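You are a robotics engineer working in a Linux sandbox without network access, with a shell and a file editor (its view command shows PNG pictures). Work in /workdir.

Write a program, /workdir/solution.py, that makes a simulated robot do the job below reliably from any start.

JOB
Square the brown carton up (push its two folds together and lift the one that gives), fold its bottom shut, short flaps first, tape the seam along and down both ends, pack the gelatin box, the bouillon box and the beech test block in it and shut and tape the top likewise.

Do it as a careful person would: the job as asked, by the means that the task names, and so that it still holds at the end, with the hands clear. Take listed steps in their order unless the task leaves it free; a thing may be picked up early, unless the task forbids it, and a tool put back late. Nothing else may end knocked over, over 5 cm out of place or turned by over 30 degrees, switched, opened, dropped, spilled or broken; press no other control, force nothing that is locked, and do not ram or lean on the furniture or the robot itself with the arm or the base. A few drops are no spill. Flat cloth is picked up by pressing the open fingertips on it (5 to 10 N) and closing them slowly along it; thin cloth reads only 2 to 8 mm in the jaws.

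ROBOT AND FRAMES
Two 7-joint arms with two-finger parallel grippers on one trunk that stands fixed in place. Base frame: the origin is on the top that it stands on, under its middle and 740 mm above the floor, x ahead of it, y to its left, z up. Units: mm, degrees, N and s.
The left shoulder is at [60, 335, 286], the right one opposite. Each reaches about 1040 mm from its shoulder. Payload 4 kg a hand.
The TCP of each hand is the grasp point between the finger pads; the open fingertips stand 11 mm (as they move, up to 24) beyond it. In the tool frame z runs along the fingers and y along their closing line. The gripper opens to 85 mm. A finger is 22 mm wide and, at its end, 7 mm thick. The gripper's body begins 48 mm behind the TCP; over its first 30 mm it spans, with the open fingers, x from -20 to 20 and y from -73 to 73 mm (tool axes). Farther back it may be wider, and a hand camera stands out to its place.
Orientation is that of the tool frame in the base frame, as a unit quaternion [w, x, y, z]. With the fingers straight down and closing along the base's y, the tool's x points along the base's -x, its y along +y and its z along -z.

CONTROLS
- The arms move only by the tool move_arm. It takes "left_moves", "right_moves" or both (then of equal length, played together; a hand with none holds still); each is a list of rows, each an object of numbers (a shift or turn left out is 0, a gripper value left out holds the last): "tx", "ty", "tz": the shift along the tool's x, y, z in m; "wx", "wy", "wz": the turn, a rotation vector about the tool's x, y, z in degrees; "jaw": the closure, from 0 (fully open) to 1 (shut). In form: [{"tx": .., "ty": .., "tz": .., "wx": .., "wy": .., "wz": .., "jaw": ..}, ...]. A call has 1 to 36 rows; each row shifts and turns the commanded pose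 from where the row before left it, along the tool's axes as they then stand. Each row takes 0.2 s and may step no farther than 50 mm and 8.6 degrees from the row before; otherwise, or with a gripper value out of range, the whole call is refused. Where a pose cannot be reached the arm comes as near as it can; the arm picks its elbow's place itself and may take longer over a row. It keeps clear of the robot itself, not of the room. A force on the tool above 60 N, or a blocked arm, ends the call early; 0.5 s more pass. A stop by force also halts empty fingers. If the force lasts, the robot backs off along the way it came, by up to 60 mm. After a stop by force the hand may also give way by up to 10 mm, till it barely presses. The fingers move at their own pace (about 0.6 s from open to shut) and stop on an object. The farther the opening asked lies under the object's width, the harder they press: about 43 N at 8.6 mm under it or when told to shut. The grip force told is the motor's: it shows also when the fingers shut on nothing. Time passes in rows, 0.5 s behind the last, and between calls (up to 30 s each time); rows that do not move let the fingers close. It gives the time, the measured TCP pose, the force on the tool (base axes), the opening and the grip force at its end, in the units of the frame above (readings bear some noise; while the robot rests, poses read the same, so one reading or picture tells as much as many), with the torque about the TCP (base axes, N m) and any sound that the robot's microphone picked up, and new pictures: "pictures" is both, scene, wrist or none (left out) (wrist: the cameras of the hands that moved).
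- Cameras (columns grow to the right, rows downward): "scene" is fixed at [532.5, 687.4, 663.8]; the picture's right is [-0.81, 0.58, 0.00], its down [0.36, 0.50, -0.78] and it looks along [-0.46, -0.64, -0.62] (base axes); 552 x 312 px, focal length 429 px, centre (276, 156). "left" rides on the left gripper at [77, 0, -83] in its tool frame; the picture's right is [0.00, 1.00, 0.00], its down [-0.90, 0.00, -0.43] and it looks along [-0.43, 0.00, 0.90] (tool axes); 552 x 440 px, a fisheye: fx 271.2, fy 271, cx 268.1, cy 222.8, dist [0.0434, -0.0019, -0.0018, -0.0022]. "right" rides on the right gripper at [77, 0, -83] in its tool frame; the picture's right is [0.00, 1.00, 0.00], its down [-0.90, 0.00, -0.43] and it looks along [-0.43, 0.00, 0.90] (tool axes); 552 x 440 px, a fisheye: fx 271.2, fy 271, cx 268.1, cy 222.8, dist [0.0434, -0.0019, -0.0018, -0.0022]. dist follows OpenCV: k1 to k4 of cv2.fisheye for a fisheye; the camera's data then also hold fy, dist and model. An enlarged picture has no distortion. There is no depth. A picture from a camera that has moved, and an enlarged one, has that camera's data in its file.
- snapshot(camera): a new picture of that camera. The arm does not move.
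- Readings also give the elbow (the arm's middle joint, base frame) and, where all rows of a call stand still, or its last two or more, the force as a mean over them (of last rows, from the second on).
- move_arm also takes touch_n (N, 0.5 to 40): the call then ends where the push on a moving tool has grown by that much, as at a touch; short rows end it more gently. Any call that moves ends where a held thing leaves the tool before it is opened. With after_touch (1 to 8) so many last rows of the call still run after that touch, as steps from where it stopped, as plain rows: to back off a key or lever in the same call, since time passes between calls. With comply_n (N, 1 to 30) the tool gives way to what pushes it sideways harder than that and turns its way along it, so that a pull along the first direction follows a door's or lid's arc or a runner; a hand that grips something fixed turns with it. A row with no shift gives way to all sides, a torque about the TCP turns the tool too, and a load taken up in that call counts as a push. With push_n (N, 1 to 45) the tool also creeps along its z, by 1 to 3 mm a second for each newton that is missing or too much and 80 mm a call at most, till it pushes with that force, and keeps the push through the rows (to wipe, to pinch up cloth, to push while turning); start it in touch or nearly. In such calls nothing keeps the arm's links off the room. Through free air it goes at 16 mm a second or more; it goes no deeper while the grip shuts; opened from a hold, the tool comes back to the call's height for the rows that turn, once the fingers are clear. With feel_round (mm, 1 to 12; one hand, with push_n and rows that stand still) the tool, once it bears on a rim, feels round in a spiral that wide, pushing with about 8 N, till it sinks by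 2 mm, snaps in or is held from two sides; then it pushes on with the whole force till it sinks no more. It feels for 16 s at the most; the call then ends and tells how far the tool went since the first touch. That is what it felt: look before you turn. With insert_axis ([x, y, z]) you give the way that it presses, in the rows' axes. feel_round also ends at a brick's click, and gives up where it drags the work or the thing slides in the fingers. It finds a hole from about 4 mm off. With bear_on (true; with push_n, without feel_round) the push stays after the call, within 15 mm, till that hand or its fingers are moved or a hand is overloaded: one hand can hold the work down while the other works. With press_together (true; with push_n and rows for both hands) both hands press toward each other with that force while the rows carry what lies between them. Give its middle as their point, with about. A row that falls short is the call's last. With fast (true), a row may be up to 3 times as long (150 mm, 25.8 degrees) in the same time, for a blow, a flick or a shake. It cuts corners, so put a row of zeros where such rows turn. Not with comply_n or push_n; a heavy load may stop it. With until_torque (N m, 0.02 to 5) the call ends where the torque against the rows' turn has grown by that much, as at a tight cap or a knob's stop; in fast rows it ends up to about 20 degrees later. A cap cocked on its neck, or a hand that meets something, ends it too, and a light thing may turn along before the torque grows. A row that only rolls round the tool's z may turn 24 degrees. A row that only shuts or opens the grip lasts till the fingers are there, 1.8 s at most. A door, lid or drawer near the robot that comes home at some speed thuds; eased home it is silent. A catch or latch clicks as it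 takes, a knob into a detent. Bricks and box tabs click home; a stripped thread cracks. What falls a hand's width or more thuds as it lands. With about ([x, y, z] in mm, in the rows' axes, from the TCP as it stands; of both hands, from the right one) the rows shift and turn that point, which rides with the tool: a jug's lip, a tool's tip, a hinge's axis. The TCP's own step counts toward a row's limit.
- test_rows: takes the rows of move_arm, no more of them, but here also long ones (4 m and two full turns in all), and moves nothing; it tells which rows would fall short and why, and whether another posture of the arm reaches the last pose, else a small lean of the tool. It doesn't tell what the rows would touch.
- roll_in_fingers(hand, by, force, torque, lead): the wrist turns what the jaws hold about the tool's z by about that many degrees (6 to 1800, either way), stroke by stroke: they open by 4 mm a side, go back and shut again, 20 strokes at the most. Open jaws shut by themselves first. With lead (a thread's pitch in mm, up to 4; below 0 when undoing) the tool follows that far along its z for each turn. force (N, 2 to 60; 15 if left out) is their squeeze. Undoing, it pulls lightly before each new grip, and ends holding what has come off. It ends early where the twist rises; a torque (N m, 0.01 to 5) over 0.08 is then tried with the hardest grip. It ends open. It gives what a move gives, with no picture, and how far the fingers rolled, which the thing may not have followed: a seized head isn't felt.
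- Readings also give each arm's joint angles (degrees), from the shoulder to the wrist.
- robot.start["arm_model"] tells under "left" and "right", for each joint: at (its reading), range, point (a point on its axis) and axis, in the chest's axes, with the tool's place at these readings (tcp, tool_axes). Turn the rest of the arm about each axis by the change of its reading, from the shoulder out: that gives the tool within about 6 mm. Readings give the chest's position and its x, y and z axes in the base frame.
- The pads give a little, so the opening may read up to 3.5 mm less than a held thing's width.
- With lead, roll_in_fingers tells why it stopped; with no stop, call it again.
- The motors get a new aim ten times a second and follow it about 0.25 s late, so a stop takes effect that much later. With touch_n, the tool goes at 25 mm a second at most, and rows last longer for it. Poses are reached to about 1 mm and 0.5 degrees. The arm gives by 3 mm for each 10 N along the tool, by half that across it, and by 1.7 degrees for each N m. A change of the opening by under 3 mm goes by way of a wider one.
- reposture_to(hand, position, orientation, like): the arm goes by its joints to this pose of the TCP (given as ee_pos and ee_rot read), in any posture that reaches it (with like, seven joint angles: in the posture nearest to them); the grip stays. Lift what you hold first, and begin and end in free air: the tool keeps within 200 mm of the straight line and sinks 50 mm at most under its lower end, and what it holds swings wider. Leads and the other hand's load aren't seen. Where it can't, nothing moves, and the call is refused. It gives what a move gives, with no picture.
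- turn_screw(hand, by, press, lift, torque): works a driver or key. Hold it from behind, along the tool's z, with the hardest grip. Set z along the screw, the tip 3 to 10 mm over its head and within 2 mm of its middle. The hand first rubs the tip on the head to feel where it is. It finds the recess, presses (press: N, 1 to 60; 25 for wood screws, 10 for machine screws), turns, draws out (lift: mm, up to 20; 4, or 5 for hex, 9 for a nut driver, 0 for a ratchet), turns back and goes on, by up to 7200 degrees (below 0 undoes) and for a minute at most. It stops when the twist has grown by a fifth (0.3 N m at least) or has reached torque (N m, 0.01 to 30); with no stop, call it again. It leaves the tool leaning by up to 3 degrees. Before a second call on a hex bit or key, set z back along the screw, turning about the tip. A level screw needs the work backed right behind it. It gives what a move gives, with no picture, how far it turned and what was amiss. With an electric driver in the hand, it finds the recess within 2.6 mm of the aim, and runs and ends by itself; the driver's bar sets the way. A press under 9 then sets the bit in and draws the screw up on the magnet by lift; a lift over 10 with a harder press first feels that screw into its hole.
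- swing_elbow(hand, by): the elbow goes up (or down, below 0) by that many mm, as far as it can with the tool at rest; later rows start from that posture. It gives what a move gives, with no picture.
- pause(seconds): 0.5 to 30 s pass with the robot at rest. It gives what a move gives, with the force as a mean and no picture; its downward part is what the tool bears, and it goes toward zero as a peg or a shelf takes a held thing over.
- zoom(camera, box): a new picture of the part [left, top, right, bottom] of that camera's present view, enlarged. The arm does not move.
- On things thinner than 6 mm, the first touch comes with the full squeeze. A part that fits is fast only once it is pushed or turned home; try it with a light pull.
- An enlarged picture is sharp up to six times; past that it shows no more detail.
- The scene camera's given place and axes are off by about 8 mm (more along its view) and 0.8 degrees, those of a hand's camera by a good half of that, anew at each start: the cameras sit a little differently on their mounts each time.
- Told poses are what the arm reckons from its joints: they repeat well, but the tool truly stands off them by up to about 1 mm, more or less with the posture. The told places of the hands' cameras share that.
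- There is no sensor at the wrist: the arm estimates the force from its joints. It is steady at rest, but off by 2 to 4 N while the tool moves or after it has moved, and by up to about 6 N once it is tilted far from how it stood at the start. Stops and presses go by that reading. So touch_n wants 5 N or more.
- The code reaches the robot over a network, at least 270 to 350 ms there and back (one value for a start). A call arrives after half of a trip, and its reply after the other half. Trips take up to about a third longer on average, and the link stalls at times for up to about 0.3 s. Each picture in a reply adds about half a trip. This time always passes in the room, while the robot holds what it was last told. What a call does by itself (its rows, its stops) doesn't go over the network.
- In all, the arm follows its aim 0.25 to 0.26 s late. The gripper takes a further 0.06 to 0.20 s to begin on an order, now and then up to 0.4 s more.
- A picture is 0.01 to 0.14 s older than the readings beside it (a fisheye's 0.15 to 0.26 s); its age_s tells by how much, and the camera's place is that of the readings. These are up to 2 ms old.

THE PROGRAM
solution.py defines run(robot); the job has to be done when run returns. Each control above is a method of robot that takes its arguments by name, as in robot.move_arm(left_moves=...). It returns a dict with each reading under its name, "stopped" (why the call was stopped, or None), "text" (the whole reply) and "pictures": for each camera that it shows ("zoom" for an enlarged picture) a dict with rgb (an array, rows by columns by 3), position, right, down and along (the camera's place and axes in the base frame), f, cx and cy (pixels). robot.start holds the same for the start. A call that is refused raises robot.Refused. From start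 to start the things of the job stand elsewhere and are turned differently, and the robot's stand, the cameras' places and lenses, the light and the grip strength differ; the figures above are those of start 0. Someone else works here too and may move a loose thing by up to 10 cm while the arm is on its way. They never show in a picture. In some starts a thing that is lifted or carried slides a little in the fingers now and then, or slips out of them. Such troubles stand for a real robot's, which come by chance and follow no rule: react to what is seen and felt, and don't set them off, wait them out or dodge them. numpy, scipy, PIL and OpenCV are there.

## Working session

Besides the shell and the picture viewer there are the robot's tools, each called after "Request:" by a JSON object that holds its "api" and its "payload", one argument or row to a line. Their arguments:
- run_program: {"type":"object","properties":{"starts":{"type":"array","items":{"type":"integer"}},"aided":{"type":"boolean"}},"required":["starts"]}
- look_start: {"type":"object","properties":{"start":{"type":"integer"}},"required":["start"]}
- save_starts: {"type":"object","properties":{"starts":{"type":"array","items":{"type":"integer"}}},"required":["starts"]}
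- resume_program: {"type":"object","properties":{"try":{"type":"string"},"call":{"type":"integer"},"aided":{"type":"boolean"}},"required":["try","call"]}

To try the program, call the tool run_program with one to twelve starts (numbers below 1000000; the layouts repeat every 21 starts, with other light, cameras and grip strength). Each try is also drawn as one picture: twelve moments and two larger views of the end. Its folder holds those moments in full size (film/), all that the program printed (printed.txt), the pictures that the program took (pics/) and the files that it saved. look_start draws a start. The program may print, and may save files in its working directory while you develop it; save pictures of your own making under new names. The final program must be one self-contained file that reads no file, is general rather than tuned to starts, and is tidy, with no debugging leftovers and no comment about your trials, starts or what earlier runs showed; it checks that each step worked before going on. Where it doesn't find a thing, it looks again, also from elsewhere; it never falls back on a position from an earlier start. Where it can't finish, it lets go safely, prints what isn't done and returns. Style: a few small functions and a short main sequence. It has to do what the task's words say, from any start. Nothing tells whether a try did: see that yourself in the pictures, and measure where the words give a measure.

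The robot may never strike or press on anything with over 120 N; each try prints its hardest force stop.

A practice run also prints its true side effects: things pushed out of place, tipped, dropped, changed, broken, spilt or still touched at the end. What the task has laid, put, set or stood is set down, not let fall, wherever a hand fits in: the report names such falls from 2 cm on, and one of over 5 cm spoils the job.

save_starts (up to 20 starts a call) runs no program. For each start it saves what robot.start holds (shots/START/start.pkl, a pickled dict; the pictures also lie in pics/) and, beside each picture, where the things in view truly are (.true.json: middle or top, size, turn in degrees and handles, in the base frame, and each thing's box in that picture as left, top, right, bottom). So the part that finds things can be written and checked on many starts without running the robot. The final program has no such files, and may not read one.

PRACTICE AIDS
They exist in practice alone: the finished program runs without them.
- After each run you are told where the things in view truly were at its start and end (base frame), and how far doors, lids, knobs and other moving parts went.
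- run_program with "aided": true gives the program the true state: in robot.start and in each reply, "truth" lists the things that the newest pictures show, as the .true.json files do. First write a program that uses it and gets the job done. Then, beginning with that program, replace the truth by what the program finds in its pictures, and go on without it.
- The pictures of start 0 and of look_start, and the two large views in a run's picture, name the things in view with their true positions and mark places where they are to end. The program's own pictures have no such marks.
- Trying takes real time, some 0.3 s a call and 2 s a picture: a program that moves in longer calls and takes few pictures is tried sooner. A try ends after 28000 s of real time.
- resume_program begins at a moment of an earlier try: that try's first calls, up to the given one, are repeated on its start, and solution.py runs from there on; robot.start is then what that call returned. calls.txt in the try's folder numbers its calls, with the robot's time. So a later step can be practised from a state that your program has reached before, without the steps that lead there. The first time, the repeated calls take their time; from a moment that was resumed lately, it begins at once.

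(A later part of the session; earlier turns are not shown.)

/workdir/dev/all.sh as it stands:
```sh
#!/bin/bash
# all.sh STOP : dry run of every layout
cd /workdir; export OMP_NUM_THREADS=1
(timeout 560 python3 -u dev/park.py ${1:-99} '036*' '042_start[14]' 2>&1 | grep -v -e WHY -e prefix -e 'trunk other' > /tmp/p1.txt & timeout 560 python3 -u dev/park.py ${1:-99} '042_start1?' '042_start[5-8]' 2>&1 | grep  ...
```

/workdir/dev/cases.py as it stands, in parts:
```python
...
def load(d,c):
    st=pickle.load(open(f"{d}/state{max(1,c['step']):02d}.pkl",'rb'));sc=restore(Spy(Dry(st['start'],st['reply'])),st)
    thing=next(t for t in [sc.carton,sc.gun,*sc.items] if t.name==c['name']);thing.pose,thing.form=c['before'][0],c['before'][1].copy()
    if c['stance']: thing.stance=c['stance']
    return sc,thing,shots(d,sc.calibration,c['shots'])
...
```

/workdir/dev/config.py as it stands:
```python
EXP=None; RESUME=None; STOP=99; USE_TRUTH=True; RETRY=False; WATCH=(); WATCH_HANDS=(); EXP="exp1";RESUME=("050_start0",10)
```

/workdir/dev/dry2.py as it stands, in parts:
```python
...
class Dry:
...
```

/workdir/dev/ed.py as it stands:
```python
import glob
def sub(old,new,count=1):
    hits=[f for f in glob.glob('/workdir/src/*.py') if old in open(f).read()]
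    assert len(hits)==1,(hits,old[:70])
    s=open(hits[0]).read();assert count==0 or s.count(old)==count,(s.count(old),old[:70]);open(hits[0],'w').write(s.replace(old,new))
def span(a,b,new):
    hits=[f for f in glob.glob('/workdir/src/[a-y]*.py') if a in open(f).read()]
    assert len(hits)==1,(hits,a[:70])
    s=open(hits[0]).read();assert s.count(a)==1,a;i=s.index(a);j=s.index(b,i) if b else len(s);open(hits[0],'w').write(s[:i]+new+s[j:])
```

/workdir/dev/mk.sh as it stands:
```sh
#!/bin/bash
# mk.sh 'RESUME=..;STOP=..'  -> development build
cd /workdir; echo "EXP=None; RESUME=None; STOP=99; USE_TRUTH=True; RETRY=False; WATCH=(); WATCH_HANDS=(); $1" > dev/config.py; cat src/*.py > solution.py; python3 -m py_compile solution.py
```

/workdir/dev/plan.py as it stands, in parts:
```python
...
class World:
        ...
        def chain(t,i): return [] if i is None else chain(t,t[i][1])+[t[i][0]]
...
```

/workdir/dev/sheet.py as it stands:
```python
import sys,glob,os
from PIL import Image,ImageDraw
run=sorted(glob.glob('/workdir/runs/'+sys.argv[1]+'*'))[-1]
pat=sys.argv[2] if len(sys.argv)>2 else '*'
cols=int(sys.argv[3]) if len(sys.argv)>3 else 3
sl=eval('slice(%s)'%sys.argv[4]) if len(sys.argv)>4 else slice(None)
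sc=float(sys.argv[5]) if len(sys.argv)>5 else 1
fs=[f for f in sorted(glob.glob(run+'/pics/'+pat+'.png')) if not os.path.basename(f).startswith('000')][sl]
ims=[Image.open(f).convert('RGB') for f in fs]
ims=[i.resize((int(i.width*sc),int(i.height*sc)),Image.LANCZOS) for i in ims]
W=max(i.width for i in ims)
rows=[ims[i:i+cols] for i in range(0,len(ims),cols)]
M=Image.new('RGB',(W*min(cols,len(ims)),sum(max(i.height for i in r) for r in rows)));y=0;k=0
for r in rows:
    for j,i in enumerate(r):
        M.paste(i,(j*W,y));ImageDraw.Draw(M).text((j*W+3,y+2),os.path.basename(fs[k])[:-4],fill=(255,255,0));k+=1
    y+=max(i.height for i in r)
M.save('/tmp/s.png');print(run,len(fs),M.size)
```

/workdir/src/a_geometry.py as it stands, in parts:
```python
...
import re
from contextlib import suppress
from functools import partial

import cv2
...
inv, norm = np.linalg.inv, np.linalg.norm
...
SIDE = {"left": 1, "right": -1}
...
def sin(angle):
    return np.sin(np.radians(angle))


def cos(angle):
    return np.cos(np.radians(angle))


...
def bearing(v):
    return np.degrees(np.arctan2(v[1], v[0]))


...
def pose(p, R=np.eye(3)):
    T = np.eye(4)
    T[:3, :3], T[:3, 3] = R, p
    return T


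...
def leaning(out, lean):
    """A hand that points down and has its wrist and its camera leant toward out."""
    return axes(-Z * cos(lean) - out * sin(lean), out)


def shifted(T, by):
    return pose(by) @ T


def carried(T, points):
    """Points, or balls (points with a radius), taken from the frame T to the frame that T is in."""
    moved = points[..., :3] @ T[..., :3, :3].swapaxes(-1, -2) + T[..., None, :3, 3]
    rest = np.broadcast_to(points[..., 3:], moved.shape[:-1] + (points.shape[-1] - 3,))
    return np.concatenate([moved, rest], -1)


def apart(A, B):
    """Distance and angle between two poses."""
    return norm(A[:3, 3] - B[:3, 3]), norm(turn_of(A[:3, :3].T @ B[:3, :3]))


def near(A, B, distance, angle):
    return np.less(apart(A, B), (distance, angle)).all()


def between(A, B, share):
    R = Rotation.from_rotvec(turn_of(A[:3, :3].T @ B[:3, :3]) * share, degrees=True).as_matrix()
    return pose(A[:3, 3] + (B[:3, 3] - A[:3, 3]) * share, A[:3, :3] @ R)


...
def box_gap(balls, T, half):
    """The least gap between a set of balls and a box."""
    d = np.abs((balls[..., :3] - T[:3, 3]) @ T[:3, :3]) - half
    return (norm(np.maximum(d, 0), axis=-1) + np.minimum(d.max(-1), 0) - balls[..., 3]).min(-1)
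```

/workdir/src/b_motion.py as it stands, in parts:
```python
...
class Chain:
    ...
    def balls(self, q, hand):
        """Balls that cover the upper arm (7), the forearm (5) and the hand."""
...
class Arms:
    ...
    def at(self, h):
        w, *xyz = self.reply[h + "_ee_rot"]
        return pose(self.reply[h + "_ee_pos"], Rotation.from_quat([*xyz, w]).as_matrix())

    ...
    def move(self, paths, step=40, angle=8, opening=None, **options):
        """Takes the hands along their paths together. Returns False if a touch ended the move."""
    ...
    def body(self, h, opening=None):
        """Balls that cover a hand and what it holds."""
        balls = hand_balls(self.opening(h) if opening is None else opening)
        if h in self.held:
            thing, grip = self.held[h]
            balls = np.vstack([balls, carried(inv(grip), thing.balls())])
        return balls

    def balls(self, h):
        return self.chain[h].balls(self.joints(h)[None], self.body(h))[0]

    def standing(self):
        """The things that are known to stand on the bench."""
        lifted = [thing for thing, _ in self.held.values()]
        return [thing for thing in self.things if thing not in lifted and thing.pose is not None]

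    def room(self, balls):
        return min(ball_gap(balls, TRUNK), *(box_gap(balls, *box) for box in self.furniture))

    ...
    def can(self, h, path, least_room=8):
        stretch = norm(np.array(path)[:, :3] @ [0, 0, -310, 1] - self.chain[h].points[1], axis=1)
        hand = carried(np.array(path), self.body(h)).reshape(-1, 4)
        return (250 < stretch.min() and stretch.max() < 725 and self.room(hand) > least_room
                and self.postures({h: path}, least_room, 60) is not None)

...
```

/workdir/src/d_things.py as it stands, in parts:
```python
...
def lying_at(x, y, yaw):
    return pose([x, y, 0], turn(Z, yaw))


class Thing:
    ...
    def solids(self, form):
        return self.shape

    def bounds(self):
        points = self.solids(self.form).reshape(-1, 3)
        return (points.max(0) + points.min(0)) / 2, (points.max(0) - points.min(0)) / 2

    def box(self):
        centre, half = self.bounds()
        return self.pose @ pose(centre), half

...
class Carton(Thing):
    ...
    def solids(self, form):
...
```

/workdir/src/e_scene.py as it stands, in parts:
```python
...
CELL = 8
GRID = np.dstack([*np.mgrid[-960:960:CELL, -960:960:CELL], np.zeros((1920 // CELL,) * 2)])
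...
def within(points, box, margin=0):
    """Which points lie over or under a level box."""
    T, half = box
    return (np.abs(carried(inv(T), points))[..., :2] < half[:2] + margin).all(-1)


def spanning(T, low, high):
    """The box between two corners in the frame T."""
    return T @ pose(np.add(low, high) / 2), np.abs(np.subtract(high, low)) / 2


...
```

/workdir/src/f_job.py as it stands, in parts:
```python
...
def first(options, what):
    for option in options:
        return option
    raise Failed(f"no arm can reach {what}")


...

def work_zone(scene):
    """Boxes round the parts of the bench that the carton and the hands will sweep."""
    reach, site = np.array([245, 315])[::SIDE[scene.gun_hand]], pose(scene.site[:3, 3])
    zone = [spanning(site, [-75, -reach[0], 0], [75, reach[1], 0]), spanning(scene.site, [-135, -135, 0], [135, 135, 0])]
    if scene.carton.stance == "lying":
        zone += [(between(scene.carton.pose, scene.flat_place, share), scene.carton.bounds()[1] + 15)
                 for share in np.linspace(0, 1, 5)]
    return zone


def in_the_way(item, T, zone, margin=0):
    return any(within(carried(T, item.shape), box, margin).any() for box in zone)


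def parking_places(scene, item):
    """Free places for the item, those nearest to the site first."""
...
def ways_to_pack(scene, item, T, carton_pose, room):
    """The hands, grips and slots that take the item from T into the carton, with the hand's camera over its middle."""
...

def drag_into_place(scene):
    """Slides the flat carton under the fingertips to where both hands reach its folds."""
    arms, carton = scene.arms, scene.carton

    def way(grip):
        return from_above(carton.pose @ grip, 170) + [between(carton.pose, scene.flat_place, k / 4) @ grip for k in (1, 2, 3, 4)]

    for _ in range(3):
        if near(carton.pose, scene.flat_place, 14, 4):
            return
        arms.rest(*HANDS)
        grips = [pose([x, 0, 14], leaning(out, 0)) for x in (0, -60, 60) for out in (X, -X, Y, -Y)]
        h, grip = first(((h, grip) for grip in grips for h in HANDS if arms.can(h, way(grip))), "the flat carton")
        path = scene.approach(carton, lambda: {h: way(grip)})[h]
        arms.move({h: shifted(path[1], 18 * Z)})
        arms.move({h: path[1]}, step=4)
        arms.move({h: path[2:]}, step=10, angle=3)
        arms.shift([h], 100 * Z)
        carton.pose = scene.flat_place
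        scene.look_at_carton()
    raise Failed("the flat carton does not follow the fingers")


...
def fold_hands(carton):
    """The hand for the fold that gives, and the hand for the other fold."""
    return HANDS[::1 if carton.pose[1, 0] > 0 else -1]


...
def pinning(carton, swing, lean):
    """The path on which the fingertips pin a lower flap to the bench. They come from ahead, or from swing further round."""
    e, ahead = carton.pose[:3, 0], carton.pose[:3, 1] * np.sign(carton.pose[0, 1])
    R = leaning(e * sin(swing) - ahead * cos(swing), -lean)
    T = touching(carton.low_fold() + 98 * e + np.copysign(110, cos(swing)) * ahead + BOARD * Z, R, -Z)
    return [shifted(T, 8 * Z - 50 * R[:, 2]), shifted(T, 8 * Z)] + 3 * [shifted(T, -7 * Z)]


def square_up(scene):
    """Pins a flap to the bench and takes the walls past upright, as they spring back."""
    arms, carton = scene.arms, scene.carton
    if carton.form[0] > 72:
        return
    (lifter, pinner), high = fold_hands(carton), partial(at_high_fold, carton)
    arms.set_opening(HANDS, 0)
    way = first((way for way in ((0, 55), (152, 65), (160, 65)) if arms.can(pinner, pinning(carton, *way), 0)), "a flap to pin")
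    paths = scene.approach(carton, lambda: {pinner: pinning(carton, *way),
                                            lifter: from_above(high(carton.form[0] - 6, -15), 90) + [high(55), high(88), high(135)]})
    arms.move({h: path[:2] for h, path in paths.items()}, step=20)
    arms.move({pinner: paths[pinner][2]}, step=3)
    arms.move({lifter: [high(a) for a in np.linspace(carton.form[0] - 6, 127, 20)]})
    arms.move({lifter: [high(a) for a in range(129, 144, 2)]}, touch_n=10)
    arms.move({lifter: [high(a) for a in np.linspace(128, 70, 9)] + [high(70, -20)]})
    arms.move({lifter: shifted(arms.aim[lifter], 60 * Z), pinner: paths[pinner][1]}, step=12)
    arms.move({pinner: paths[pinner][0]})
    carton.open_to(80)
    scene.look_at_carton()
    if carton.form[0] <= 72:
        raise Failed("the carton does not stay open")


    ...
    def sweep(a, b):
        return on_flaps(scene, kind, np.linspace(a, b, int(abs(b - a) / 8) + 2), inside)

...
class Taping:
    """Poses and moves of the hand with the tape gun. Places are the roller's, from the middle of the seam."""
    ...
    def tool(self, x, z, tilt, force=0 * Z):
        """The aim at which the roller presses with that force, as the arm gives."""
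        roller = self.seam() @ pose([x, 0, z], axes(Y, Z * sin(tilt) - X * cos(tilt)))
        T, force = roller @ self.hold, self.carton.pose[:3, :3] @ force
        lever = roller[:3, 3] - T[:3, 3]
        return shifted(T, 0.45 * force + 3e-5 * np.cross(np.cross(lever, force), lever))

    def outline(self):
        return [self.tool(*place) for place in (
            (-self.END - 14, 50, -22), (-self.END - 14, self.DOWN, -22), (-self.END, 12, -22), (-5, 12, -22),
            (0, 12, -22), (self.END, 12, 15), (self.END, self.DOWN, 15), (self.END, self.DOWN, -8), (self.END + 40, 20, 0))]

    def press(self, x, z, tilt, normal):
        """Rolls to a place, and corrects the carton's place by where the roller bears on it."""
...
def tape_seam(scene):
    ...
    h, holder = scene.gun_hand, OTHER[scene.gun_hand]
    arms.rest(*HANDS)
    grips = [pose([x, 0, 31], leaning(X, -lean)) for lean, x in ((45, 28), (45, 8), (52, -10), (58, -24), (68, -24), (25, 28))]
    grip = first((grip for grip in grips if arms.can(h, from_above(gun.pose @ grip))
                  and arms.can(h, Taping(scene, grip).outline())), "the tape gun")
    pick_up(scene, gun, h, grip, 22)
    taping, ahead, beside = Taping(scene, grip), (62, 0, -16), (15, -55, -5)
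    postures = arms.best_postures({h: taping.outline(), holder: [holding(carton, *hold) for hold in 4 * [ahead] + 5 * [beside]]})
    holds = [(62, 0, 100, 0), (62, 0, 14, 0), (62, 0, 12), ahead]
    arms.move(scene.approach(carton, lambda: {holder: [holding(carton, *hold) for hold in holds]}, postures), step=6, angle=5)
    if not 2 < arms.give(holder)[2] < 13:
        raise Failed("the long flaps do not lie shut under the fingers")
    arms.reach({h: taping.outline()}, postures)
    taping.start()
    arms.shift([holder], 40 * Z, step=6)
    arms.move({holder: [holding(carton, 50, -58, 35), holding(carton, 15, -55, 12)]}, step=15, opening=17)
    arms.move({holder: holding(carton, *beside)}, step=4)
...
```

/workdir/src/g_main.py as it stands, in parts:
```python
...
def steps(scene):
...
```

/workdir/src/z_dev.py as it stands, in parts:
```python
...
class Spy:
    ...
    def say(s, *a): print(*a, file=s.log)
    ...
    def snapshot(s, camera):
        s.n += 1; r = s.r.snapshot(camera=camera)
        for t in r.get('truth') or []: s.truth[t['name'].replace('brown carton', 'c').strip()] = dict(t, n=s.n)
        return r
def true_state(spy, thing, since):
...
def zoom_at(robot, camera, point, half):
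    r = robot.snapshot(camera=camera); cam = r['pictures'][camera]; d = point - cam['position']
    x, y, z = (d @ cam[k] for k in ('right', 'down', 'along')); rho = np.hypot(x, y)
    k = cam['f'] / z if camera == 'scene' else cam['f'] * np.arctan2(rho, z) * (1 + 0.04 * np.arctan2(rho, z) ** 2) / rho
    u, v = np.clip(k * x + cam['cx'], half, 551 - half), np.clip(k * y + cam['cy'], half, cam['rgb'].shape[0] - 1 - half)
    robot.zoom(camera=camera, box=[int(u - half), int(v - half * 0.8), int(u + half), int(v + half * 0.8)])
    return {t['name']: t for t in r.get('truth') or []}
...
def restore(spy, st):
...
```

```bash
cd /workdir; cat runs/051_start0/log.txt | cut -c1-150; python3 dev/sheet.py 051 '*zoom' 3 '0,9' 0.75
```

```text
  #241 t=751 l[115.2 -89.2 330. ] F[-1  0 -2] w=22.1/43
roller [-137.7    1.4  -51.9] axle [ 0.3 57.3  0.3]
    red tape gun {'centre': [83.0, -91.0, 275.0], 'yaw': -180.0, 'tilt': 90, 'handles': [[123.0, -91.0, 361.0]]}
    brown carton {'centre': [212.0, -140.0, 126.0], 'yaw': -22.0, 'tilt': 90}
    red tape gun {'centre': [83.0, -91.0, 275.0], 'yaw': -180.0, 'tilt': 90, 'handles': [[123.0, -91.0, 361.0]]}
    brown carton {'centre': [212.0, -140.0, 126.0], 'yaw': -22.0, 'tilt': 90}
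  #242 t=755 l[138.7 -88.9 329.3] F[-6  1 -3] w=22.1/42
roller [-122.2    2.6  -51.8] axle [ 0.7 57.3  0.5]
    red tape gun {'centre': [104.0, -90.0, 276.0], 'yaw': 179.0, 'tilt': 90, 'handles': [[148.0, -91.0, 360.0]]}
    brown carton {'centre': [225.0, -142.0, 127.0], 'yaw': -22.0, 'tilt': 90}
    red tape gun {'centre': [104.0, -90.0, 276.0], 'yaw': 179.0, 'tilt': 90, 'handles': [[148.0, -91.0, 360.0]]}
    brown carton {'centre': [225.0, -142.0, 127.0], 'yaw': -22.0, 'tilt': 90}
  #243 t=758 l[138.6 -89.  335.1] F[-6  1 -5] w=22.1/43
roller [-121.7    2.5  -46.1] axle [ 0.6 57.3  0.5]
    red tape gun {'centre': [104.0, -90.0, 281.0], 'yaw': 179.0, 'tilt': 90, 'handles': [[148.0, -91.0, 365.0]]}
    brown carton {'centre': [225.0, -142.0, 127.0], 'yaw': -22.0, 'tilt': 90}
  #244 t=761 l[138.9 -89.  350.6] F[-6  2 -5] w=22.1/43
roller [-121.4    2.5  -30.6] axle [ 0.6 57.3  0.5]
    red tape gun {'centre': [104.0, -90.0, 296.0], 'yaw': 179.0, 'tilt': 90, 'handles': [[148.0, -91.0, 381.0]]}
    brown carton {'centre': [225.0, -141.0, 127.0], 'yaw': -22.0, 'tilt': 90}
  #245 t=764 l[139.3 -88.7 372.2] F[-5  2 -5] w=22.1/42
roller [-120.8    2.5   -9. ] axle [ 0.6 57.3  0.4]
    red tape gun {'centre': [105.0, -90.0, 318.0], 'yaw': 179.0, 'tilt': 90, 'handles': [[148.0, -91.0, 403.0]]}
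    brown carton {'centre': [226.0, -141.0, 128.0], 'yaw': -22.0, 'tilt': 90}
  #246 t=766 l[114.2 -89.6 373.4] F[ 0  1 -3] w=22.1/43
roller [-138.8    0.9   -8.5] axle [ 0.3 57.3  0.2]
    red tape gun {'centre': [82.0, -91.0, 318.0], 'yaw': 180.0, 'tilt': 90, 'handles': [[122.0, -91.0, 404.0]]}
    brown carton {'centre': [224.0, -142.0, 126.0], 'yaw': -22.0, 'tilt': 90}
    red tape gun {'centre': [82.0, -91.0, 318.0], 'yaw': -180.0, 'tilt': 90, 'handles': [[123.0, -91.0, 404.0]]}
    brown carton {'centre': [224.0, -142.0, 126.0], 'yaw': -22.0, 'tilt': 90}
/workdir/runs/051_start0 9 (1242, 1242)
```

View /tmp/s.png

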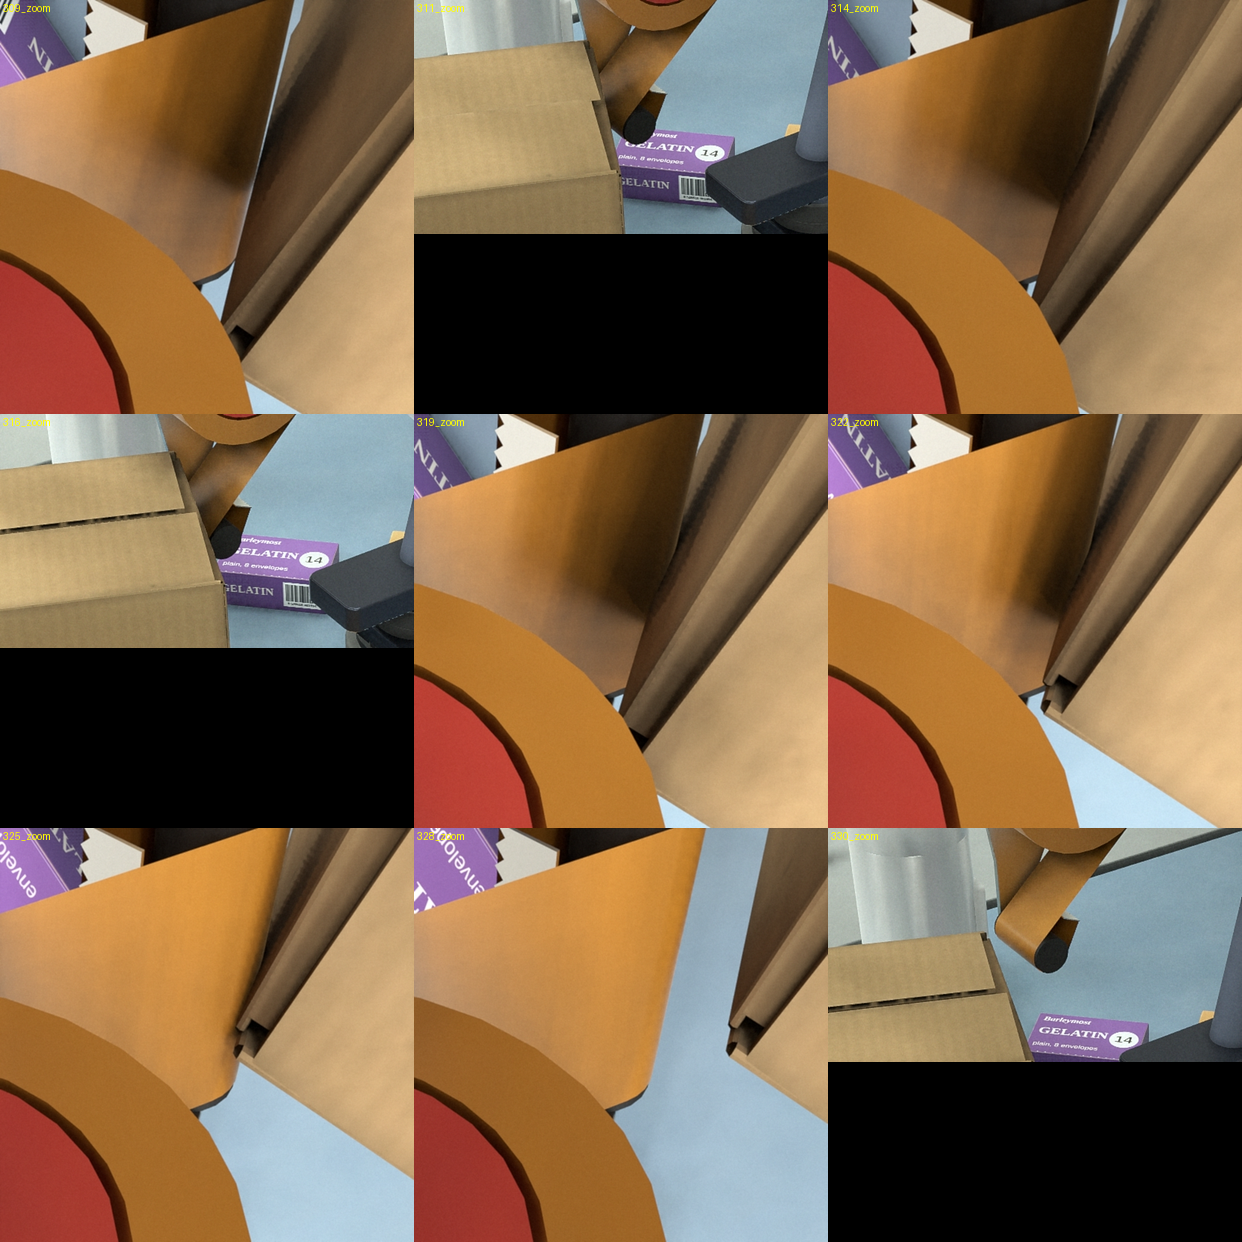

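```bash
cd /workdir; cat > dev/exp1.py <<'E'
h='left'; grip=pose([28,0,31],leaning(X,-45)); arms.held[h]=(scene.gun,grip)
def true():
    spy.snapshot('scene'); T,f=true_state(spy,carton,spy.n); spy.say('true',T[:2,3],bearing(T[:3,0]),f); return T,f
for err in (9,6,4,2,0):
    T,f=true(); wall=90-f[0]
    carton.pose=T@pose(-114*X)@lying_at(0,0,err-wall)@pose(114*X); tp=Taping(scene,grip); spy.say('ERR',err)
    arms.move({h: tp.outline()[:2] if err==9 else tp.outline()[1]}, step=15); arms.heard=''
    arms.move({h: tp.tool(-tp.END,-52,-22,8*X)},step=5)
    arms.move({h: tp.tool(-tp.END,-8,-22,8*X)},step=5)
    if 'rip' in arms.heard: break
    arms.move({h: tp.tool(-tp.END-14,-8,-22)},step=5)
T,f=true(); carton.pose=T
arms.move({h: [tp.tool(-113, 6, -22), tp.tool(-110, 11.5, -22)]}, step=3)
for x in (-100,-55,-5): tp.press(x,12.5,-22,Z)
zoom_at(robot,'scene',(arms.at(h)@inv(tp.hold))[:3,3]-50*X,50)
E
bash dev/mk.sh 'EXP="exp1";RESUME=("050_start0",10)'; grep -hE "MISHAP|not where|missed" runs/*/log.txt | sort | uniq -c
```

```text
      1     raise Failed(f"the fingers missed the {thing.name}")
      1 <run_path>.Failed: the fingers missed the gelatin box
      1 MISHAP Failed('no arm can reach a flap to pin')
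      1 MISHAP Failed('the carton does not stay open')
      1 MISHAP Failed('the carton is not where it was')
      1 MISHAP Failed('the fingers missed the bouillon box')
      4 MISHAP Failed('the flat carton does not follow the fingers')
      1 MISHAP Failed('the tape did not take on the carton')
```

Request:
{"api": "resume_program", "payload": {
  "try": "050_start0",
  "call": 260,
  "aided": true
}}

```text
start 0: the program ran to its end; ended at 769 s after 11 calls; force stops 0; side effects: loan carton back bottom is still touched; loan carton front bottom is still touched; loan tape gun is still touched; picture: runs/052_start0/film.png
truly, at the start (base frame, mm): brown carton middle [142.0, 80.0, 2.0], turned 90.0 degrees; gelatin box middle [57.0, -193.0, 15.0], turned -5.0 degrees; brown carton inside top [187.0, 80.0, 79.0], turned 90.0 degrees; bouillon box middle [163.0, -244.0, 16.0], turned 6.0 degrees; beech test block middle [262.0, -197.0, 18.0], turned 138.0 degrees; brown carton front bottom flap middle [231.0, 80.0, 2.0], turned to 0.0 degrees (shut 90.0, open 0.0); brown carton back bottom flap middle [231.0, 230.0, 11.0], turned to 0.0 degrees (shut 90.0, open 0.0); brown carton left bottom flap middle [227.0, 45.0, 8.0], turned to 0.0 degrees (shut 90.0, open 0.0); brown carton right bottom flap middle [227.0, 265.0, 4.0], turned to -0.0 degrees (shut 90.0, open 0.0)
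truly, at the end (base frame, mm): brown carton middle [219.0, -142.0, 126.0], turned -21.0 degrees; gelatin box middle [14.0, -158.0, 15.0], turned 135.0 degrees; brown carton inside top [247.0, -70.0, 171.0], turned -21.0 degrees; bouillon box middle [257.0, -368.0, 16.0], turned 0.0 degrees; beech test block middle [-82.0, -98.0, 18.0], turned -45.0 degrees; brown carton right bottom flap middle [316.0, -97.0, 173.0], turned to 90.0 degrees (shut 90.0, open 0.0); brown carton front bottom flap middle [233.0, -106.0, 177.0], turned to 90.3 degrees (shut 90.0, open 0.0); brown carton back bottom flap middle [262.0, -34.0, 177.0], turned to 90.3 degrees (shut 90.0, open 0.0); brown carton right wall middle [352.0, -111.0, 126.0], turned to 89.5 degrees (shut 90.0, open 0.0); red tape gun middle [231.0, -64.0, 340.0], turned 159.0 degrees; brown carton back wall middle [276.0, 1.0, 126.0], turned to 90.5 degrees (shut 90.0, open 0.0); brown carton left bottom flap middle [179.0, -44.0, 173.0], turned to 90.0 degrees (shut 90.0, open 0.0); brown carton right top flap middle [352.0, -111.0, 41.0], turned to 0.0 degrees (shut 90.0, open 0.0); brown carton front top flap middle [219.0, -141.0, 38.0], turned to 0.6 degrees (shut 90.0, open 0.0); brown carton back top flap middle [276.0, 0.0, 38.0], turned to 1.4 degrees (shut 90.0, open 0.0); brown carton left wall middle [143.0, -29.0, 126.0], turned to 89.5 degrees (shut 90.0, open 0.0)
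truly, parts that move: brown carton front bottom flap turns from 90 (shut) to 0 (open) degrees: 0 at the start, 0 to 90.3 on the way, 90.3 at the end; brown carton back bottom flap turns from 90 (shut) to 0 (open) degrees: 0 at the start, 0 to 90.3 on the way, 90.3 at the end; brown carton left bottom flap turns from 90 (shut) to 0 (open) degrees: 0 at the start, 0 to 90 on the way, 90 at the end; brown carton right bottom flap turns from 90 (shut) to 0 (open) degrees: -0 at the start, -0 to 90 on the way, 90 at the end; brown carton right wall turns from 90 (shut) to 0 (open) degrees: 87.5 at the start, 87.5 to 89.5 on the way, 89.5 at the end; brown carton back wall turns from 90 (shut) to 0 (open) degrees: 92.5 at the start, 90.5 to 92.5 on the way, 90.5 at the end; brown carton right top flap turns from 90 (shut) to 0 (open) degrees: 0 at the start, 0 to 0 on the way, 0 at the end; brown carton front top flap turns from 90 (shut) to 0 (open) degrees: 1.8 at the start, 0.5 to 1.8 on the way, 0.6 at the end
```

```bash
cd /workdir; cat runs/052_start0/log.txt | cut -c1-150
```

```text
true [243.9 -69.9] -22.0 [87.5 89.7 89. ]
ERR 9
  #242 t=752 l[132.4 -23.2 329.7] F[-1  0 -4] w=22.1/43
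  #243 t=754 l[155.1 -29.6 329.9] F[-9  3 -1] w=22.1/43
  #244 t=757 l[156.2 -29.2 372.1] F[-5  2 -4] w=22.1/43 heard: rip
true [248.2 -70.4] -21.0 [89.5 89.7 89.4]
  #246 t=760 l[163.7 -35.5 393.7] F[-3  2 -1] w=22.1/43 heard: rip
  #247 t=762 l[174.7 -39.8 395.1] F[-3  2  6] w=22.1/42
  #248 t=764 l[216.7 -55.8 395.3] F[-2  2  3] w=22.1/43 heard: rip
  #249 t=768 l[262.6 -74.1 395.1] F[-2  3  6] w=22.1/43 heard: rip, rip
```

```bash
cd /workdir; cat dev/park.py; cat dev/dry2.py
```

```text
import sys;sys.path.insert(0,'/workdir/dev')
import dry2
from dry2 import *
top=[0];_hop=Arms.hop
def hop(s,h,T,q):
    if h in s.held: top[0]=max(top[0],T[2,3])
    return _hop(s,h,T,q)
Arms.hop=hop
_put=dry2.put_down
def put(scene,h,goal,*a):
    t,g=scene.arms.held[h];p=t.pose[:2,3].round().astype(int);_put(scene,h,goal,*a)
    print(f"| {t.name[:3]} {h[0]}{np.degrees(np.arccos(-g[2,2])):.0f} {p}>{goal[:2,3].round().astype(int)} z{top[0]:.0f}",end=" ");top[0]=0
dry2.put_down=put
for d in sorted(sum((glob.glob('/workdir/runs/'+g) for g in sys.argv[2:]),[])):
    st=pickle.load(open(d+'/state01.pkl','rb'));print(d[-7:],end=' ')
    run(Dry(st['start'],st['reply']),(d.split('/')[-1],1),int(sys.argv[1]))
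"""python3 dev/dry2.py RUNGLOB STEP [STOP]  |  python3 dev/dry2.py survey START"""
import sys,glob,pickle
for f in sorted(glob.glob('/workdir/src/*.py')): exec(compile(open(f).read(),f,'exec'))
class Dry:
    class Refused(Exception): pass
    def __init__(s,start,reply):
        s.start=start;s.s=dict(reply,text='',stopped=None);s.ch={h:Chain(start['arm_model'][h],np.array(start['chest position'])) for h in HANDS}
    def set(s,h,q,T):
        *v,w=Rotation.from_matrix(T[:3,:3]).as_quat();s.s[h+'_joint angles']=list(q);s.s[h+'_ee_pos']=list(T[:3,3]);s.s[h+'_ee_rot']=[w,*v]
    def move_arm(s,**kw):
        s.s['text']=''
        for h in HANDS:
            rows=kw.get(h+'_moves')
            if not rows: continue
            w,*v=s.s[h+'_ee_rot'];T=pose(s.s[h+'_ee_pos'],Rotation.from_quat([*v,w]).as_matrix());q=np.array([s.s[h+'_joint angles']])
            for r in rows:
                T=T@pose([1000*r.get(k,0) for k in('tx','ty','tz')],Rotation.from_rotvec([r.get(k,0) for k in('wx','wy','wz')],degrees=True).as_matrix())
                q,ok=s.ch[h].solve(T,q,30)
                if not ok[0]: s.s['text']=f'!!!! {h} SHORT'
                if 'jaw' in r:
                    s.s[h+'_grip_width']=round(85*(1-r['jaw']),1);f=sys._getframe()
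                    while f:
                        if f.f_code.co_name=='pick_up' and s.s[h+'_grip_width']<f.f_locals['width']: s.s[h+'_grip_width']=f.f_locals['width'];s.s[h+'_finger_force']=10
                        f=f.f_back
            s.set(h,q[0],T);n=len(rows)
        s.s['clock']+=0.2*n+0.8
        B=[s.ch[h].balls(np.array([s.s[h+'_joint angles']]),hand_balls(s.s[h+'_grip_width']))[0] for h in HANDS]
        g=min(ball_gap(*B),*[ball_gap(b[3:],TRUNK) for b in B])
        if g<10: s.s['text']+=f' !!!! gap {g:.0f}'
        return dict(s.s)
    def reposture_to(s,hand,position,orientation,like):
        s.s['clock']+=1.5+np.abs(np.array(like)-s.s[hand+'_joint angles']).max()/35
        w,*v=orientation;s.set(hand,like,pose(position,Rotation.from_quat([*v,w]).as_matrix()));return dict(s.s)
def give(s,h): return np.array([0,8*SIDE[h],6.])
Arms.give=give
def seam_is_taped(*a): return True
def press(self,x,z,tilt,normal): self.arms.heard+='rip'+'snap'*(x>100 and z<-40);self.arms.move({self.h:self.tool(x,z,tilt)},step=5,angle=3)
Taping.press=press
_reach=Arms.best_postures
def reach(s,paths):
    try: return _reach(s,paths)
    except Failed:
      for h,path in paths.items():
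        path=subdivided([path],40,10)[0]
        ch=s.chain[h];seeds=np.random.RandomState(1).uniform(ch.low,ch.high,(200,7))*0.8;runs=ch.follow(path,seeds)
        print('WHY',h,'runs',len(runs),'stretch',norm(np.array(path)[:,:3]@[0,0,-310,1]-ch.points[1],axis=1).round()[::max(1,len(path)//10)])
        if not len(runs): print('   prefix',[(k,len(ch.follow(path[:k],seeds))) for k in range(1,len(path)+1,max(1,len(path)//8))])
        else:
            res=[]
            for r in runs:
                B=ch.balls(r,s.body(h));res.append([ball_gap(B[:,3:],TRUNK).min(),ball_gap(B[:,3:],s.balls(OTHER[h])).min(),ball_gap(B[:,11:],B[:,:4]).min(),ball_gap(B[:,12:24],B[:,4:9]).min(),*[box_gap(B[:,1:],*b).min() for b in s.furniture],min(box_gap(B[:,1:12],*b).min() for b in [t.box() for t in s.standing()]),(B[:,:12,2]-B[:,:12,3]).min()])
            print('   trunk other self self2 furn*5 things table',np.round(max(res,key=min)))
      raise
Arms.best_postures=reach
if __name__=='__main__':
  if sys.argv[1]=='survey':
    for k in sys.argv[2:]:
        st=pickle.load(open(f'/workdir/shots/{k}/start.pkl','rb'));spy=Spy(Dry(st,st));arms=Arms(spy);t0=time.time()
        arms.furniture = [(pose(out * (reach + 1000)), np.array([1000, 1000, height])) for out, reach, height in
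                          ((X, 610, 2000), (-X, 90, 2000), (Y, 700, 2000), (-Y, 700, 2000), (X, 380, 280))]
        arms.move({h: shifted(arms.aim[h], (400 - arms.aim[h][2, 3]) * Z) for h in HANDS})
        for h in sorted(HANDS, key=lambda h: SIDE[h] * arms.aim[h][1, 3]):
            arms.rest(OTHER[h])
            for T in survey_views(h): arms.reach(h,[T])
        print(k,spy.n,arms.reply['clock'],time.time()-t0)
  else:
    for d in sorted(glob.glob('/workdir/runs/'+sys.argv[1])):
        k=int(sys.argv[2]);st=pickle.load(open(d+f'/state{k:02d}.pkl','rb'));print(d,end=' ')
        run(Dry(st['start'],st['reply']),(d.split('/')[-1],k),int(sys.argv[3]) if len(sys.argv)>3 else 99)
        print(*[l[:170] for l in open('/tmp/log.txt') if '!!!!' in l][:4],end='')
```

```bash
cd /workdir; python3 - <<'E'
import sys; sys.path.insert(0,'dev')
from ed import *
# --- zone with the pinning hand and the detour
span('def work_zone(scene):','def in_the_way','''def work_zone(scene):
    """Boxes round the parts of the bench that the carton and the hands will sweep."""
    carton, reach = copy(scene.carton), np.array([245, 315])[::SIDE[scene.gun_hand]]
    zone = [spanning(pose(scene.site[:3, 3]), [-75, -reach[0], 0], [75, reach[1], 0]),
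            spanning(scene.site, [-135, -135, 0], [135, 135, 0])]
    if carton.stance == "lying":
        zone += [(T, carton.bounds()[1] + 15) for start in (carton.pose, scene.flat_place) for T in sliding(scene, start)]
        if carton.form[0] <= 18:
            carton.pose = scene.flat_place
        pin = pinning(carton, *way_to_pin(scene.arms, carton))[2]
        zone.append(spanning(lying_at(*pin[:2, 3], bearing(-pin[:3, 2])), [0, -48, 0], [-80 / pin[2, 2], 48, 0]))
    return zone


''')
sub('from contextlib import suppress\n','from contextlib import suppress\nfrom copy import copy\n')
sub('''def drag_into_place(scene):''','''def sliding(scene, start):
    """The flat carton's way to its place. It turns with the fingers only while it slides, so a short way gets a detour."""
    detour = max(0, 80 - apart(start, scene.flat_place)[0]) * SIDE[scene.gun_hand] * Y
    return [shifted(between(start, scene.flat_place, k / 4), detour * sin(45 * k)) for k in range(5)]


def drag_into_place(scene):''')
sub('''[between(carton.pose, scene.flat_place, k / 4) @ grip for k in (1, 2, 3, 4)]''','''[T @ grip for T in sliding(scene, carton.pose)[1:]]''')
sub('''    for _ in range(3):
        if near(carton.pose, scene.flat_place, 14, 4):
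            return
''','''    for slack in (1, 1.2, 1.5, 2.5):
        if near(carton.pose, scene.flat_place, 14 * slack, 4 * slack):
            return
''')
sub('''def square_up(scene):''','''def way_to_pin(arms, carton):
    ways = (0, 55), (152, 65), (160, 65)
    return first((way for way in ways if arms.can(fold_hands(carton)[1], pinning(carton, *way), 0)), "a flap to pin")


def square_up(scene):''')
sub('''    way = first((way for way in ((0, 55), (152, 65), (160, 65)) if arms.can(pinner, pinning(carton, *way), 0)), "a flap to pin")
''','''    way = way_to_pin(arms, carton)
''')
# --- holder
sub('''    holds = [(62, 0, 100, 0), (62, 0, 14, 0), (62, 0, 12), ahead]''','''    holds = [(62, 0, 100, 0), (62, 0, 46, 0), (62, 0, 44), ahead]''')
E
python3 - <<'E'
p='/workdir/dev/dry2.py'; s=open(p).read()
s=s.replace("                if not ok[0]: s.s['text']=f'!!!! {h} SHORT'\n","""                if not ok[0]: s.s['text']=f'!!!! {h} SHORT'
                bystanders(h,T)
""")
s=s.replace("def give(s,h)","""NEAR={}
def bystanders(h,T):
    f=sys._getframe();L={}
    while f: L[f.f_code.co_name]=f.f_locals;f=f.f_back
    if 'attempt' not in L: return
    scene=L['attempt']['scene'];mine=[L[k]['thing'] for k in('pick_up','put_down') if k in L]
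    sets={'hand':carried(T,scene.arms.body(h))};c=scene.carton
    if 'roll_over' in L and 'paths' in L['roll_over'] and len(L['move']['paths'][h])>5:
        S=c.solids(c.form);P=np.vstack([np.linspace(S[:,i],S[:,j],12).reshape(-1,3) for i,j in((0,4),(3,7),(2,6),(0,2),(4,6))])
        sets['carton']=np.c_[carried(T@inv(L['roll_over']['paths'][h][2])@c.pose,P),np.zeros(len(P))]
    for t in scene.arms.standing():
        if t is not c and t not in mine:
            for k,B in sets.items():
                g=box_gap(B,*t.box());key=(scene.step,k[0]+h[0],t.name[:3])
                if g<NEAR.get(key,15): NEAR[key]=round(g)
def give(s,h)""")
open(p,'w').write(s)
p='/workdir/dev/park.py'; s=open(p).read()
s+="    print('    NEAR',*[f'{k[0]}{k[1]}-{k[2]}:{v}' for k,v in dry2.NEAR.items()]);dry2.NEAR.clear()\n"
open(p,'w').write(s)
E
sed -i 's/; s\/ z(14.|24.)\/\/g/; s\/ z[0-9]+\/\/g/' dev/all.sh; bash dev/mk.sh ''; bash dev/all.sh
```

```text
_start0 | gel l0 [58 -194]>[16 -160] | bou r35 [163 -244]>[256 -368] | bee l20 [262 -198]>[-48 -208] | tap l45 | gel l0 [16 -160] | bou r10 [256 -368] | bee l0 [-48 -208] | tap l45 reached 18 call 353 clock 953 real 30
 NEAR 2hr-bee:15 3hl-gel:4 7hl-tap:2 11hr-bou:1 13hl-bee:0
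start12 | gel l0 [84 -158]>[16 -176] | bou r20 [301 -28]>[-112 80] | bee r0 [194 -124]>[400 0] | tap l45 | gel l10 [16 -176] | bou r10 [-112 80] | bee r10 [400 0] | tap l45 reached 18 call 356 clock 988 real 47
 NEAR 6hr-bee:5 7cl-bee:11 7cr-bee:11 11cl-bee:1 11cr-bee:0
start14 | gel r0 [200 307]>[352 272] | bou l20 [179 178]>[256 368] | bee l35 [11 238]>[448 304] | tap r68 | gel l0 [352 272]>[213 120] | bou l10 [256 368]>[211 55] | bee l0 [448 304]>[283 88] | tap r45 reached 18 call 364 clock 1001 real 45
 NEAR 5hl-gel:-2 7hl-bou:8 7hr-tap:-1 11hl-bou:-10 11cl-gel:3
start16 | bou r35 [110 -173]>[256 -368] | bee l0 [254 -210]>[-64 -96] | tap l45 | gel l0 [0 -208] | bou r10 [256 -368] | bee l0 [-64 -96] | tap l45 reached 18 call 333 clock 902 real 22
 NEAR 7hl-tap:6 11hr-bou:1
start19 | gel l0 [92 -200]>[16 -176] | bou l0 [175 42]>[-64 -240] | bee r0 [331 -94]>[400 0] | tap l45 | gel l10 [16 -176] | bou l0 [-64 -240]>[48 -128] | bou l0 [48 -128] | bee r10 [400 0] | tap l45 reached 18 call 378 clock 1018 real 43
 NEAR 6hr-bee:5 7cl-bee:11 7cr-bee:11 11cl-bee:1 11cr-bee:0 13hl-bou:12
_start2 | gel l0 [316 239]>[352 272] | bou l20 [60 139]>[256 368] | bee l35 [118 230]>[448 272] | tap r68 | gel l0 [352 272]>[213 120] | bou l10 [256 368]>[211 55] | bee l0 [448 272]>[283 88] | tap r58 reached 18 call 358 clock 990 real 47
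 NEAR 5hl-gel:-2 7hl-bou:8 7hr-tap:3 11hl-bou:-10 11cl-gel:3 13hl-bee:3
_start3 | gel l0 [280 -80]>[16 -176] | bou l0 [112 -178]>[-432 416] | bee l0 [322 48]>[400 0] | tap l45 | gel l10 [16 -176] | bou l0 [-432 416] | bee r10 [400 0] | tap l45 reached 18 call 363 clock 984 real 219
 NEAR 1hl-bou:11 2hl-tap:7 6hr-bee:5 7cl-bee:11 7cr-bee:11 11cl-bee:1 11cr-bee:0 14hl-tap:0
_start9 | gel l0 [69 -102]>[16 -128] | bou r20 [207 -64]>[256 -368] | bee l20 [209 -169]>[16 -224] | tap l45 | gel l0 [16 -128] | bou r10 [256 -368] | bee l10 [16 -224] | tap l45 reached 18 call 353 clock 964 real 27
 NEAR 3hl-gel:5 7hl-tap:-1 11cl-gel:14 11cr-gel:14 11hr-bou:1
_start1 | gel l0 [8 -207]>[16 -160] | bou r20 [244 -247]>[256 -368] | bee l0 [166 -88]>[-80 -96] | tap l45 | gel l0 [16 -160] | bou r10 [256 -368] | bee l0 [-80 -96] | tap l45 reached 18 call 349 clock 948 real 26
 NEAR 7hl-tap:2 11hr-bou:1
_start4 | gel l0 [106 -142]>[16 -176] | bou r0 [256 -90]>[-160 96] | bee l0 [348 48]>[400 0] 
start10 | gel l0 [100 -170]>[16 -176] | bou r0 [196 -2]>[-160 96] | bee l0 [302 76]>[400 0] | tap l45 | gel l10 [16 -176] | bou r0 [-160 96] | bee r10 [400 0] | tap l45 reached 18 call 348 clock 965 real 69
 NEAR 6hr-bee:5 7cl-bee:11 7cr-bee:11 11cl-bee:1 11cr-bee:0
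start11 | bou l20 [127 -229]>[-48 -128] | bee l20 [216 -94]>[224 -368] | tap l45 | gel l10 [-5 -224] | bou l0 [-48 -128] | bee l10 [224 -368] | tap l45 reached 18 call 338 clock 931 real 24
 NEAR 2hl-gel:13 7hl-tap:3 11hr-bee:0 13hl-bou:14
start13 | gel l0 [82 -146]>[16 -176] | bou r20 [154 -77]>[-192 112] | bee l0 [344 4]>[400 0] | tap l45 | gel l10 [16 -176] | bou r0 [-192 112] | bee r10 [400 0] | tap l45 reached 18 call 351 clock 981 real 97
 NEAR 6hr-bee:5 7cl-bee:11 7cr-bee:11 11cl-bee:1 11cr-bee:0
start15 | gel l0 [151 -93]>[16 -160] | bou r20 [252 -159]>[256 -368] | bee l20 [144 -243]>[-48 -208] | tap l45 | gel l0 [16 -160] | bou r10 [256 -368] | bee l0 [-48 -208] | tap l45 reached 18 call 343 clock 934 real 25
 NEAR 3hl-gel:4 7hl-tap:2 11hr-bou:1 13hl-bee:0
start17 | gel l0 [98 -121]>[16 -176] | bou r0 [217 14]>[-160 96] | bee l0 [312 72]>[400 0] | tap l45 | gel l10 [16 -176] | bou r0 [-160 96] | bee r10 [400 0] | tap l45 reached 18 call 340 clock 957 real 77
 NEAR 6hr-bee:5 7cl-bee:11 7cr-bee:11 11cl-bee:1 11cr-bee:0
start18 | gel l0 [132 -175]>[16 -176] | bou r0 [278 -70]>[-160 96] | bee r0 [132 -54]>[400 0] | tap l45 | gel l10 [16 -176] | bou r0 [-160 96] | bee r10 [400 0] | tap l45 reached 18 call 345 clock 953 real 68
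 NEAR 6hr-bee:5 7cl-bee:11 7cr-bee:11 11cl-bee:1 11cr-bee:0
_start5 | gel l0 [93 -117]>[16 -176] | bou r0 [332 -12]>[-160 96] | bee l0 [222 10]>[400 0] | tap l45 | gel l10 [16 -176] | bou r0 [-160 96] | bee r10 [400 0] | tap l45 reached 18 call 344 clock 957 real 77
 NEAR 6hr-bee:5 7cl-bee:11 7cr-bee:11 11cl-bee:1 11cr-bee:0
_start6 | gel l0 [50 -136]>[16 -160] | bou r35 [191 -244]>[256 -368] | bee l0 [162 -70]>[-48 -208] | tap l45 | gel l0 [16 -160] | bou r10 [256 -368] | bee l0 [-48 -208] | tap l45 reached 18 call 346 clock 962 real 27
 NEAR 3hl-gel:4 7hl-tap:1 11hr-bou:1 13hl-bee:0
_start7 | gel l0 [80 -136]>[16 -176] | bou r0 [188 42]>[-160 96] | bee l0 [326 56]>[400 0] | tap l45 | gel l10 [16 -176] | bou r0 [-160 96] | bee r10 [400 0] | tap l45 reached 18 call 358 clock 986 real 68
 NEAR 6hr-bee:5 7cl-bee:11 7cr-bee:11 11cl-bee:1 11cr-bee:0
_start8 | gel l0 [130 -168]>[16 -176] 
```

```bash
cd /workdir; cat > dev/maps.py <<'E'
import sys;sys.path.insert(0,'/workdir/dev')
import dry2
from dry2 import *
d=sys.argv[1]; st=pickle.load(open(f'/workdir/runs/{d}/state01.pkl','rb'))
spy=Spy(Dry(st['start'],st['reply'])); scene=restore(spy,st); scene.cases=[]
for it in scene.items: scene.arms.things.remove(it)
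H=np.full(GRID.shape[:2],200.)
def stamp(B):
    for x,y,z,r in B[B[:,2]-B[:,3]<70]:
        i,j=int((x+960)/CELL),int((y+960)/CELL);sl=np.s_[i-9:i+10,j-9:j+10];dd=np.maximum(0,norm(GRID[sl][...,:2]-(x,y),axis=2)-6)
        H[sl]=np.where(dd<=r,np.minimum(H[sl],z-np.sqrt(np.maximum(r*r-dd*dd,0))),H[sl])
def by(h,T):
    f=sys._getframe();L={}
    while f: L[f.f_code.co_name]=f.f_locals;f=f.f_back
    stamp(scene.arms.chain[h].balls(L['move_arm']['q'] if 'q' in L['move_arm'] else sys._getframe(1).f_locals['q'],scene.arms.body(h))[0]);c=scene.carton
    S=c.solids(c.form);P=np.vstack([np.linspace(S[:,i],S[:,j],30).reshape(-1,3) for i,j in((0,4),(3,7),(2,6),(0,2),(4,6))]);P=np.c_[P,np.zeros(len(P))]
    if 'roll_over' in L and 'paths' in L['roll_over'] and len(L['move']['paths'][h])>5: stamp(carried(T@inv(L['roll_over']['paths'][h][2])@c.pose,P))
    for k in ('turn_for_taping','drag_into_place'):
        if k in L and 'path' in L[k] and 'shift' not in L and np.ndim(L['move']['paths'][h])==3 and len(L['move']['paths'][h])>3: stamp(carried(T@inv(L[k]['grip']),P))
dry2.bystanders=by
for k,(name,step) in enumerate(steps(scene)):
    if 4<=k<=12: scene.step=k; step(scene)
item=scene.items[1]; ok={}
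t0=time.time()
for p in GRID[::4,::4][(scene.open_bench&within(GRID,scene.bench,-35)&(H>45))[::4,::4]]:
    if norm(p-scene.site[:3,3])>520: continue
    for yaw in range(0,180,45):
        T=lying_at(*p[:2],yaw)
        if scene.arms.room(carried(T,item.balls()))>10:
            w=next(ways_to_pack(scene,item,T,scene.site,15),None)
            if w: ok[(*p[:2],yaw)]=w[0]
print(time.time()-t0)
pickle.dump((H,ok,scene.open_bench),open(f'/tmp/map_{d}.pkl','wb'))
E
cat > dev/showmaps.py <<'E'
import sys,pickle,numpy as np,cv2
ims=[]
for d in sys.argv[1:]:
    H,ok,bench=pickle.load(open(f'/tmp/map_{d}.pkl','rb'))
    im=np.full(H.shape+(3,),60,np.uint8);im[bench]=(230,210,190)
    im[H<60]=(150,230,250);im[H<45]=(60,160,250);im[H<35]=(60,60,220)
    im=cv2.resize(im,None,fx=8,fy=8,interpolation=cv2.INTER_NEAREST)
    P=lambda x,y:(int(y+964),int(x+964))
    for v in range(-900,901,100): cv2.line(im,P(v,-900),P(v,900),(120,120,120),1+(v==0));cv2.line(im,P(-900,v),P(900,v),(120,120,120),1+(v==0))
    for (x,y,yaw),h in ok.items():
        c,s=13*np.cos(np.radians(yaw)),13*np.sin(np.radians(yaw));cv2.line(im,P(x-c,y-s),P(x+c,y+s),(0,130,0) if h=='left' else (200,0,0),3)
    ims.append(im[964-330:964+640,964-520:964+560][::-1,::-1])
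cv2.imwrite('/tmp/s.png',cv2.resize(np.hstack(ims),None,fx=.6,fy=.6,interpolation=cv2.INTER_AREA))
E
export OMP_NUM_THREADS=1; (timeout 550 python3 dev/maps.py 036_start3 & (timeout 270 python3 dev/maps.py 036_start0; timeout 280 python3 dev/maps.py 036_start2); wait); python3 dev/showmaps.py 036_start0 036_start3 036_start2
```

```text
34.601675510406494
93.03089666366577
47.13003945350647
```

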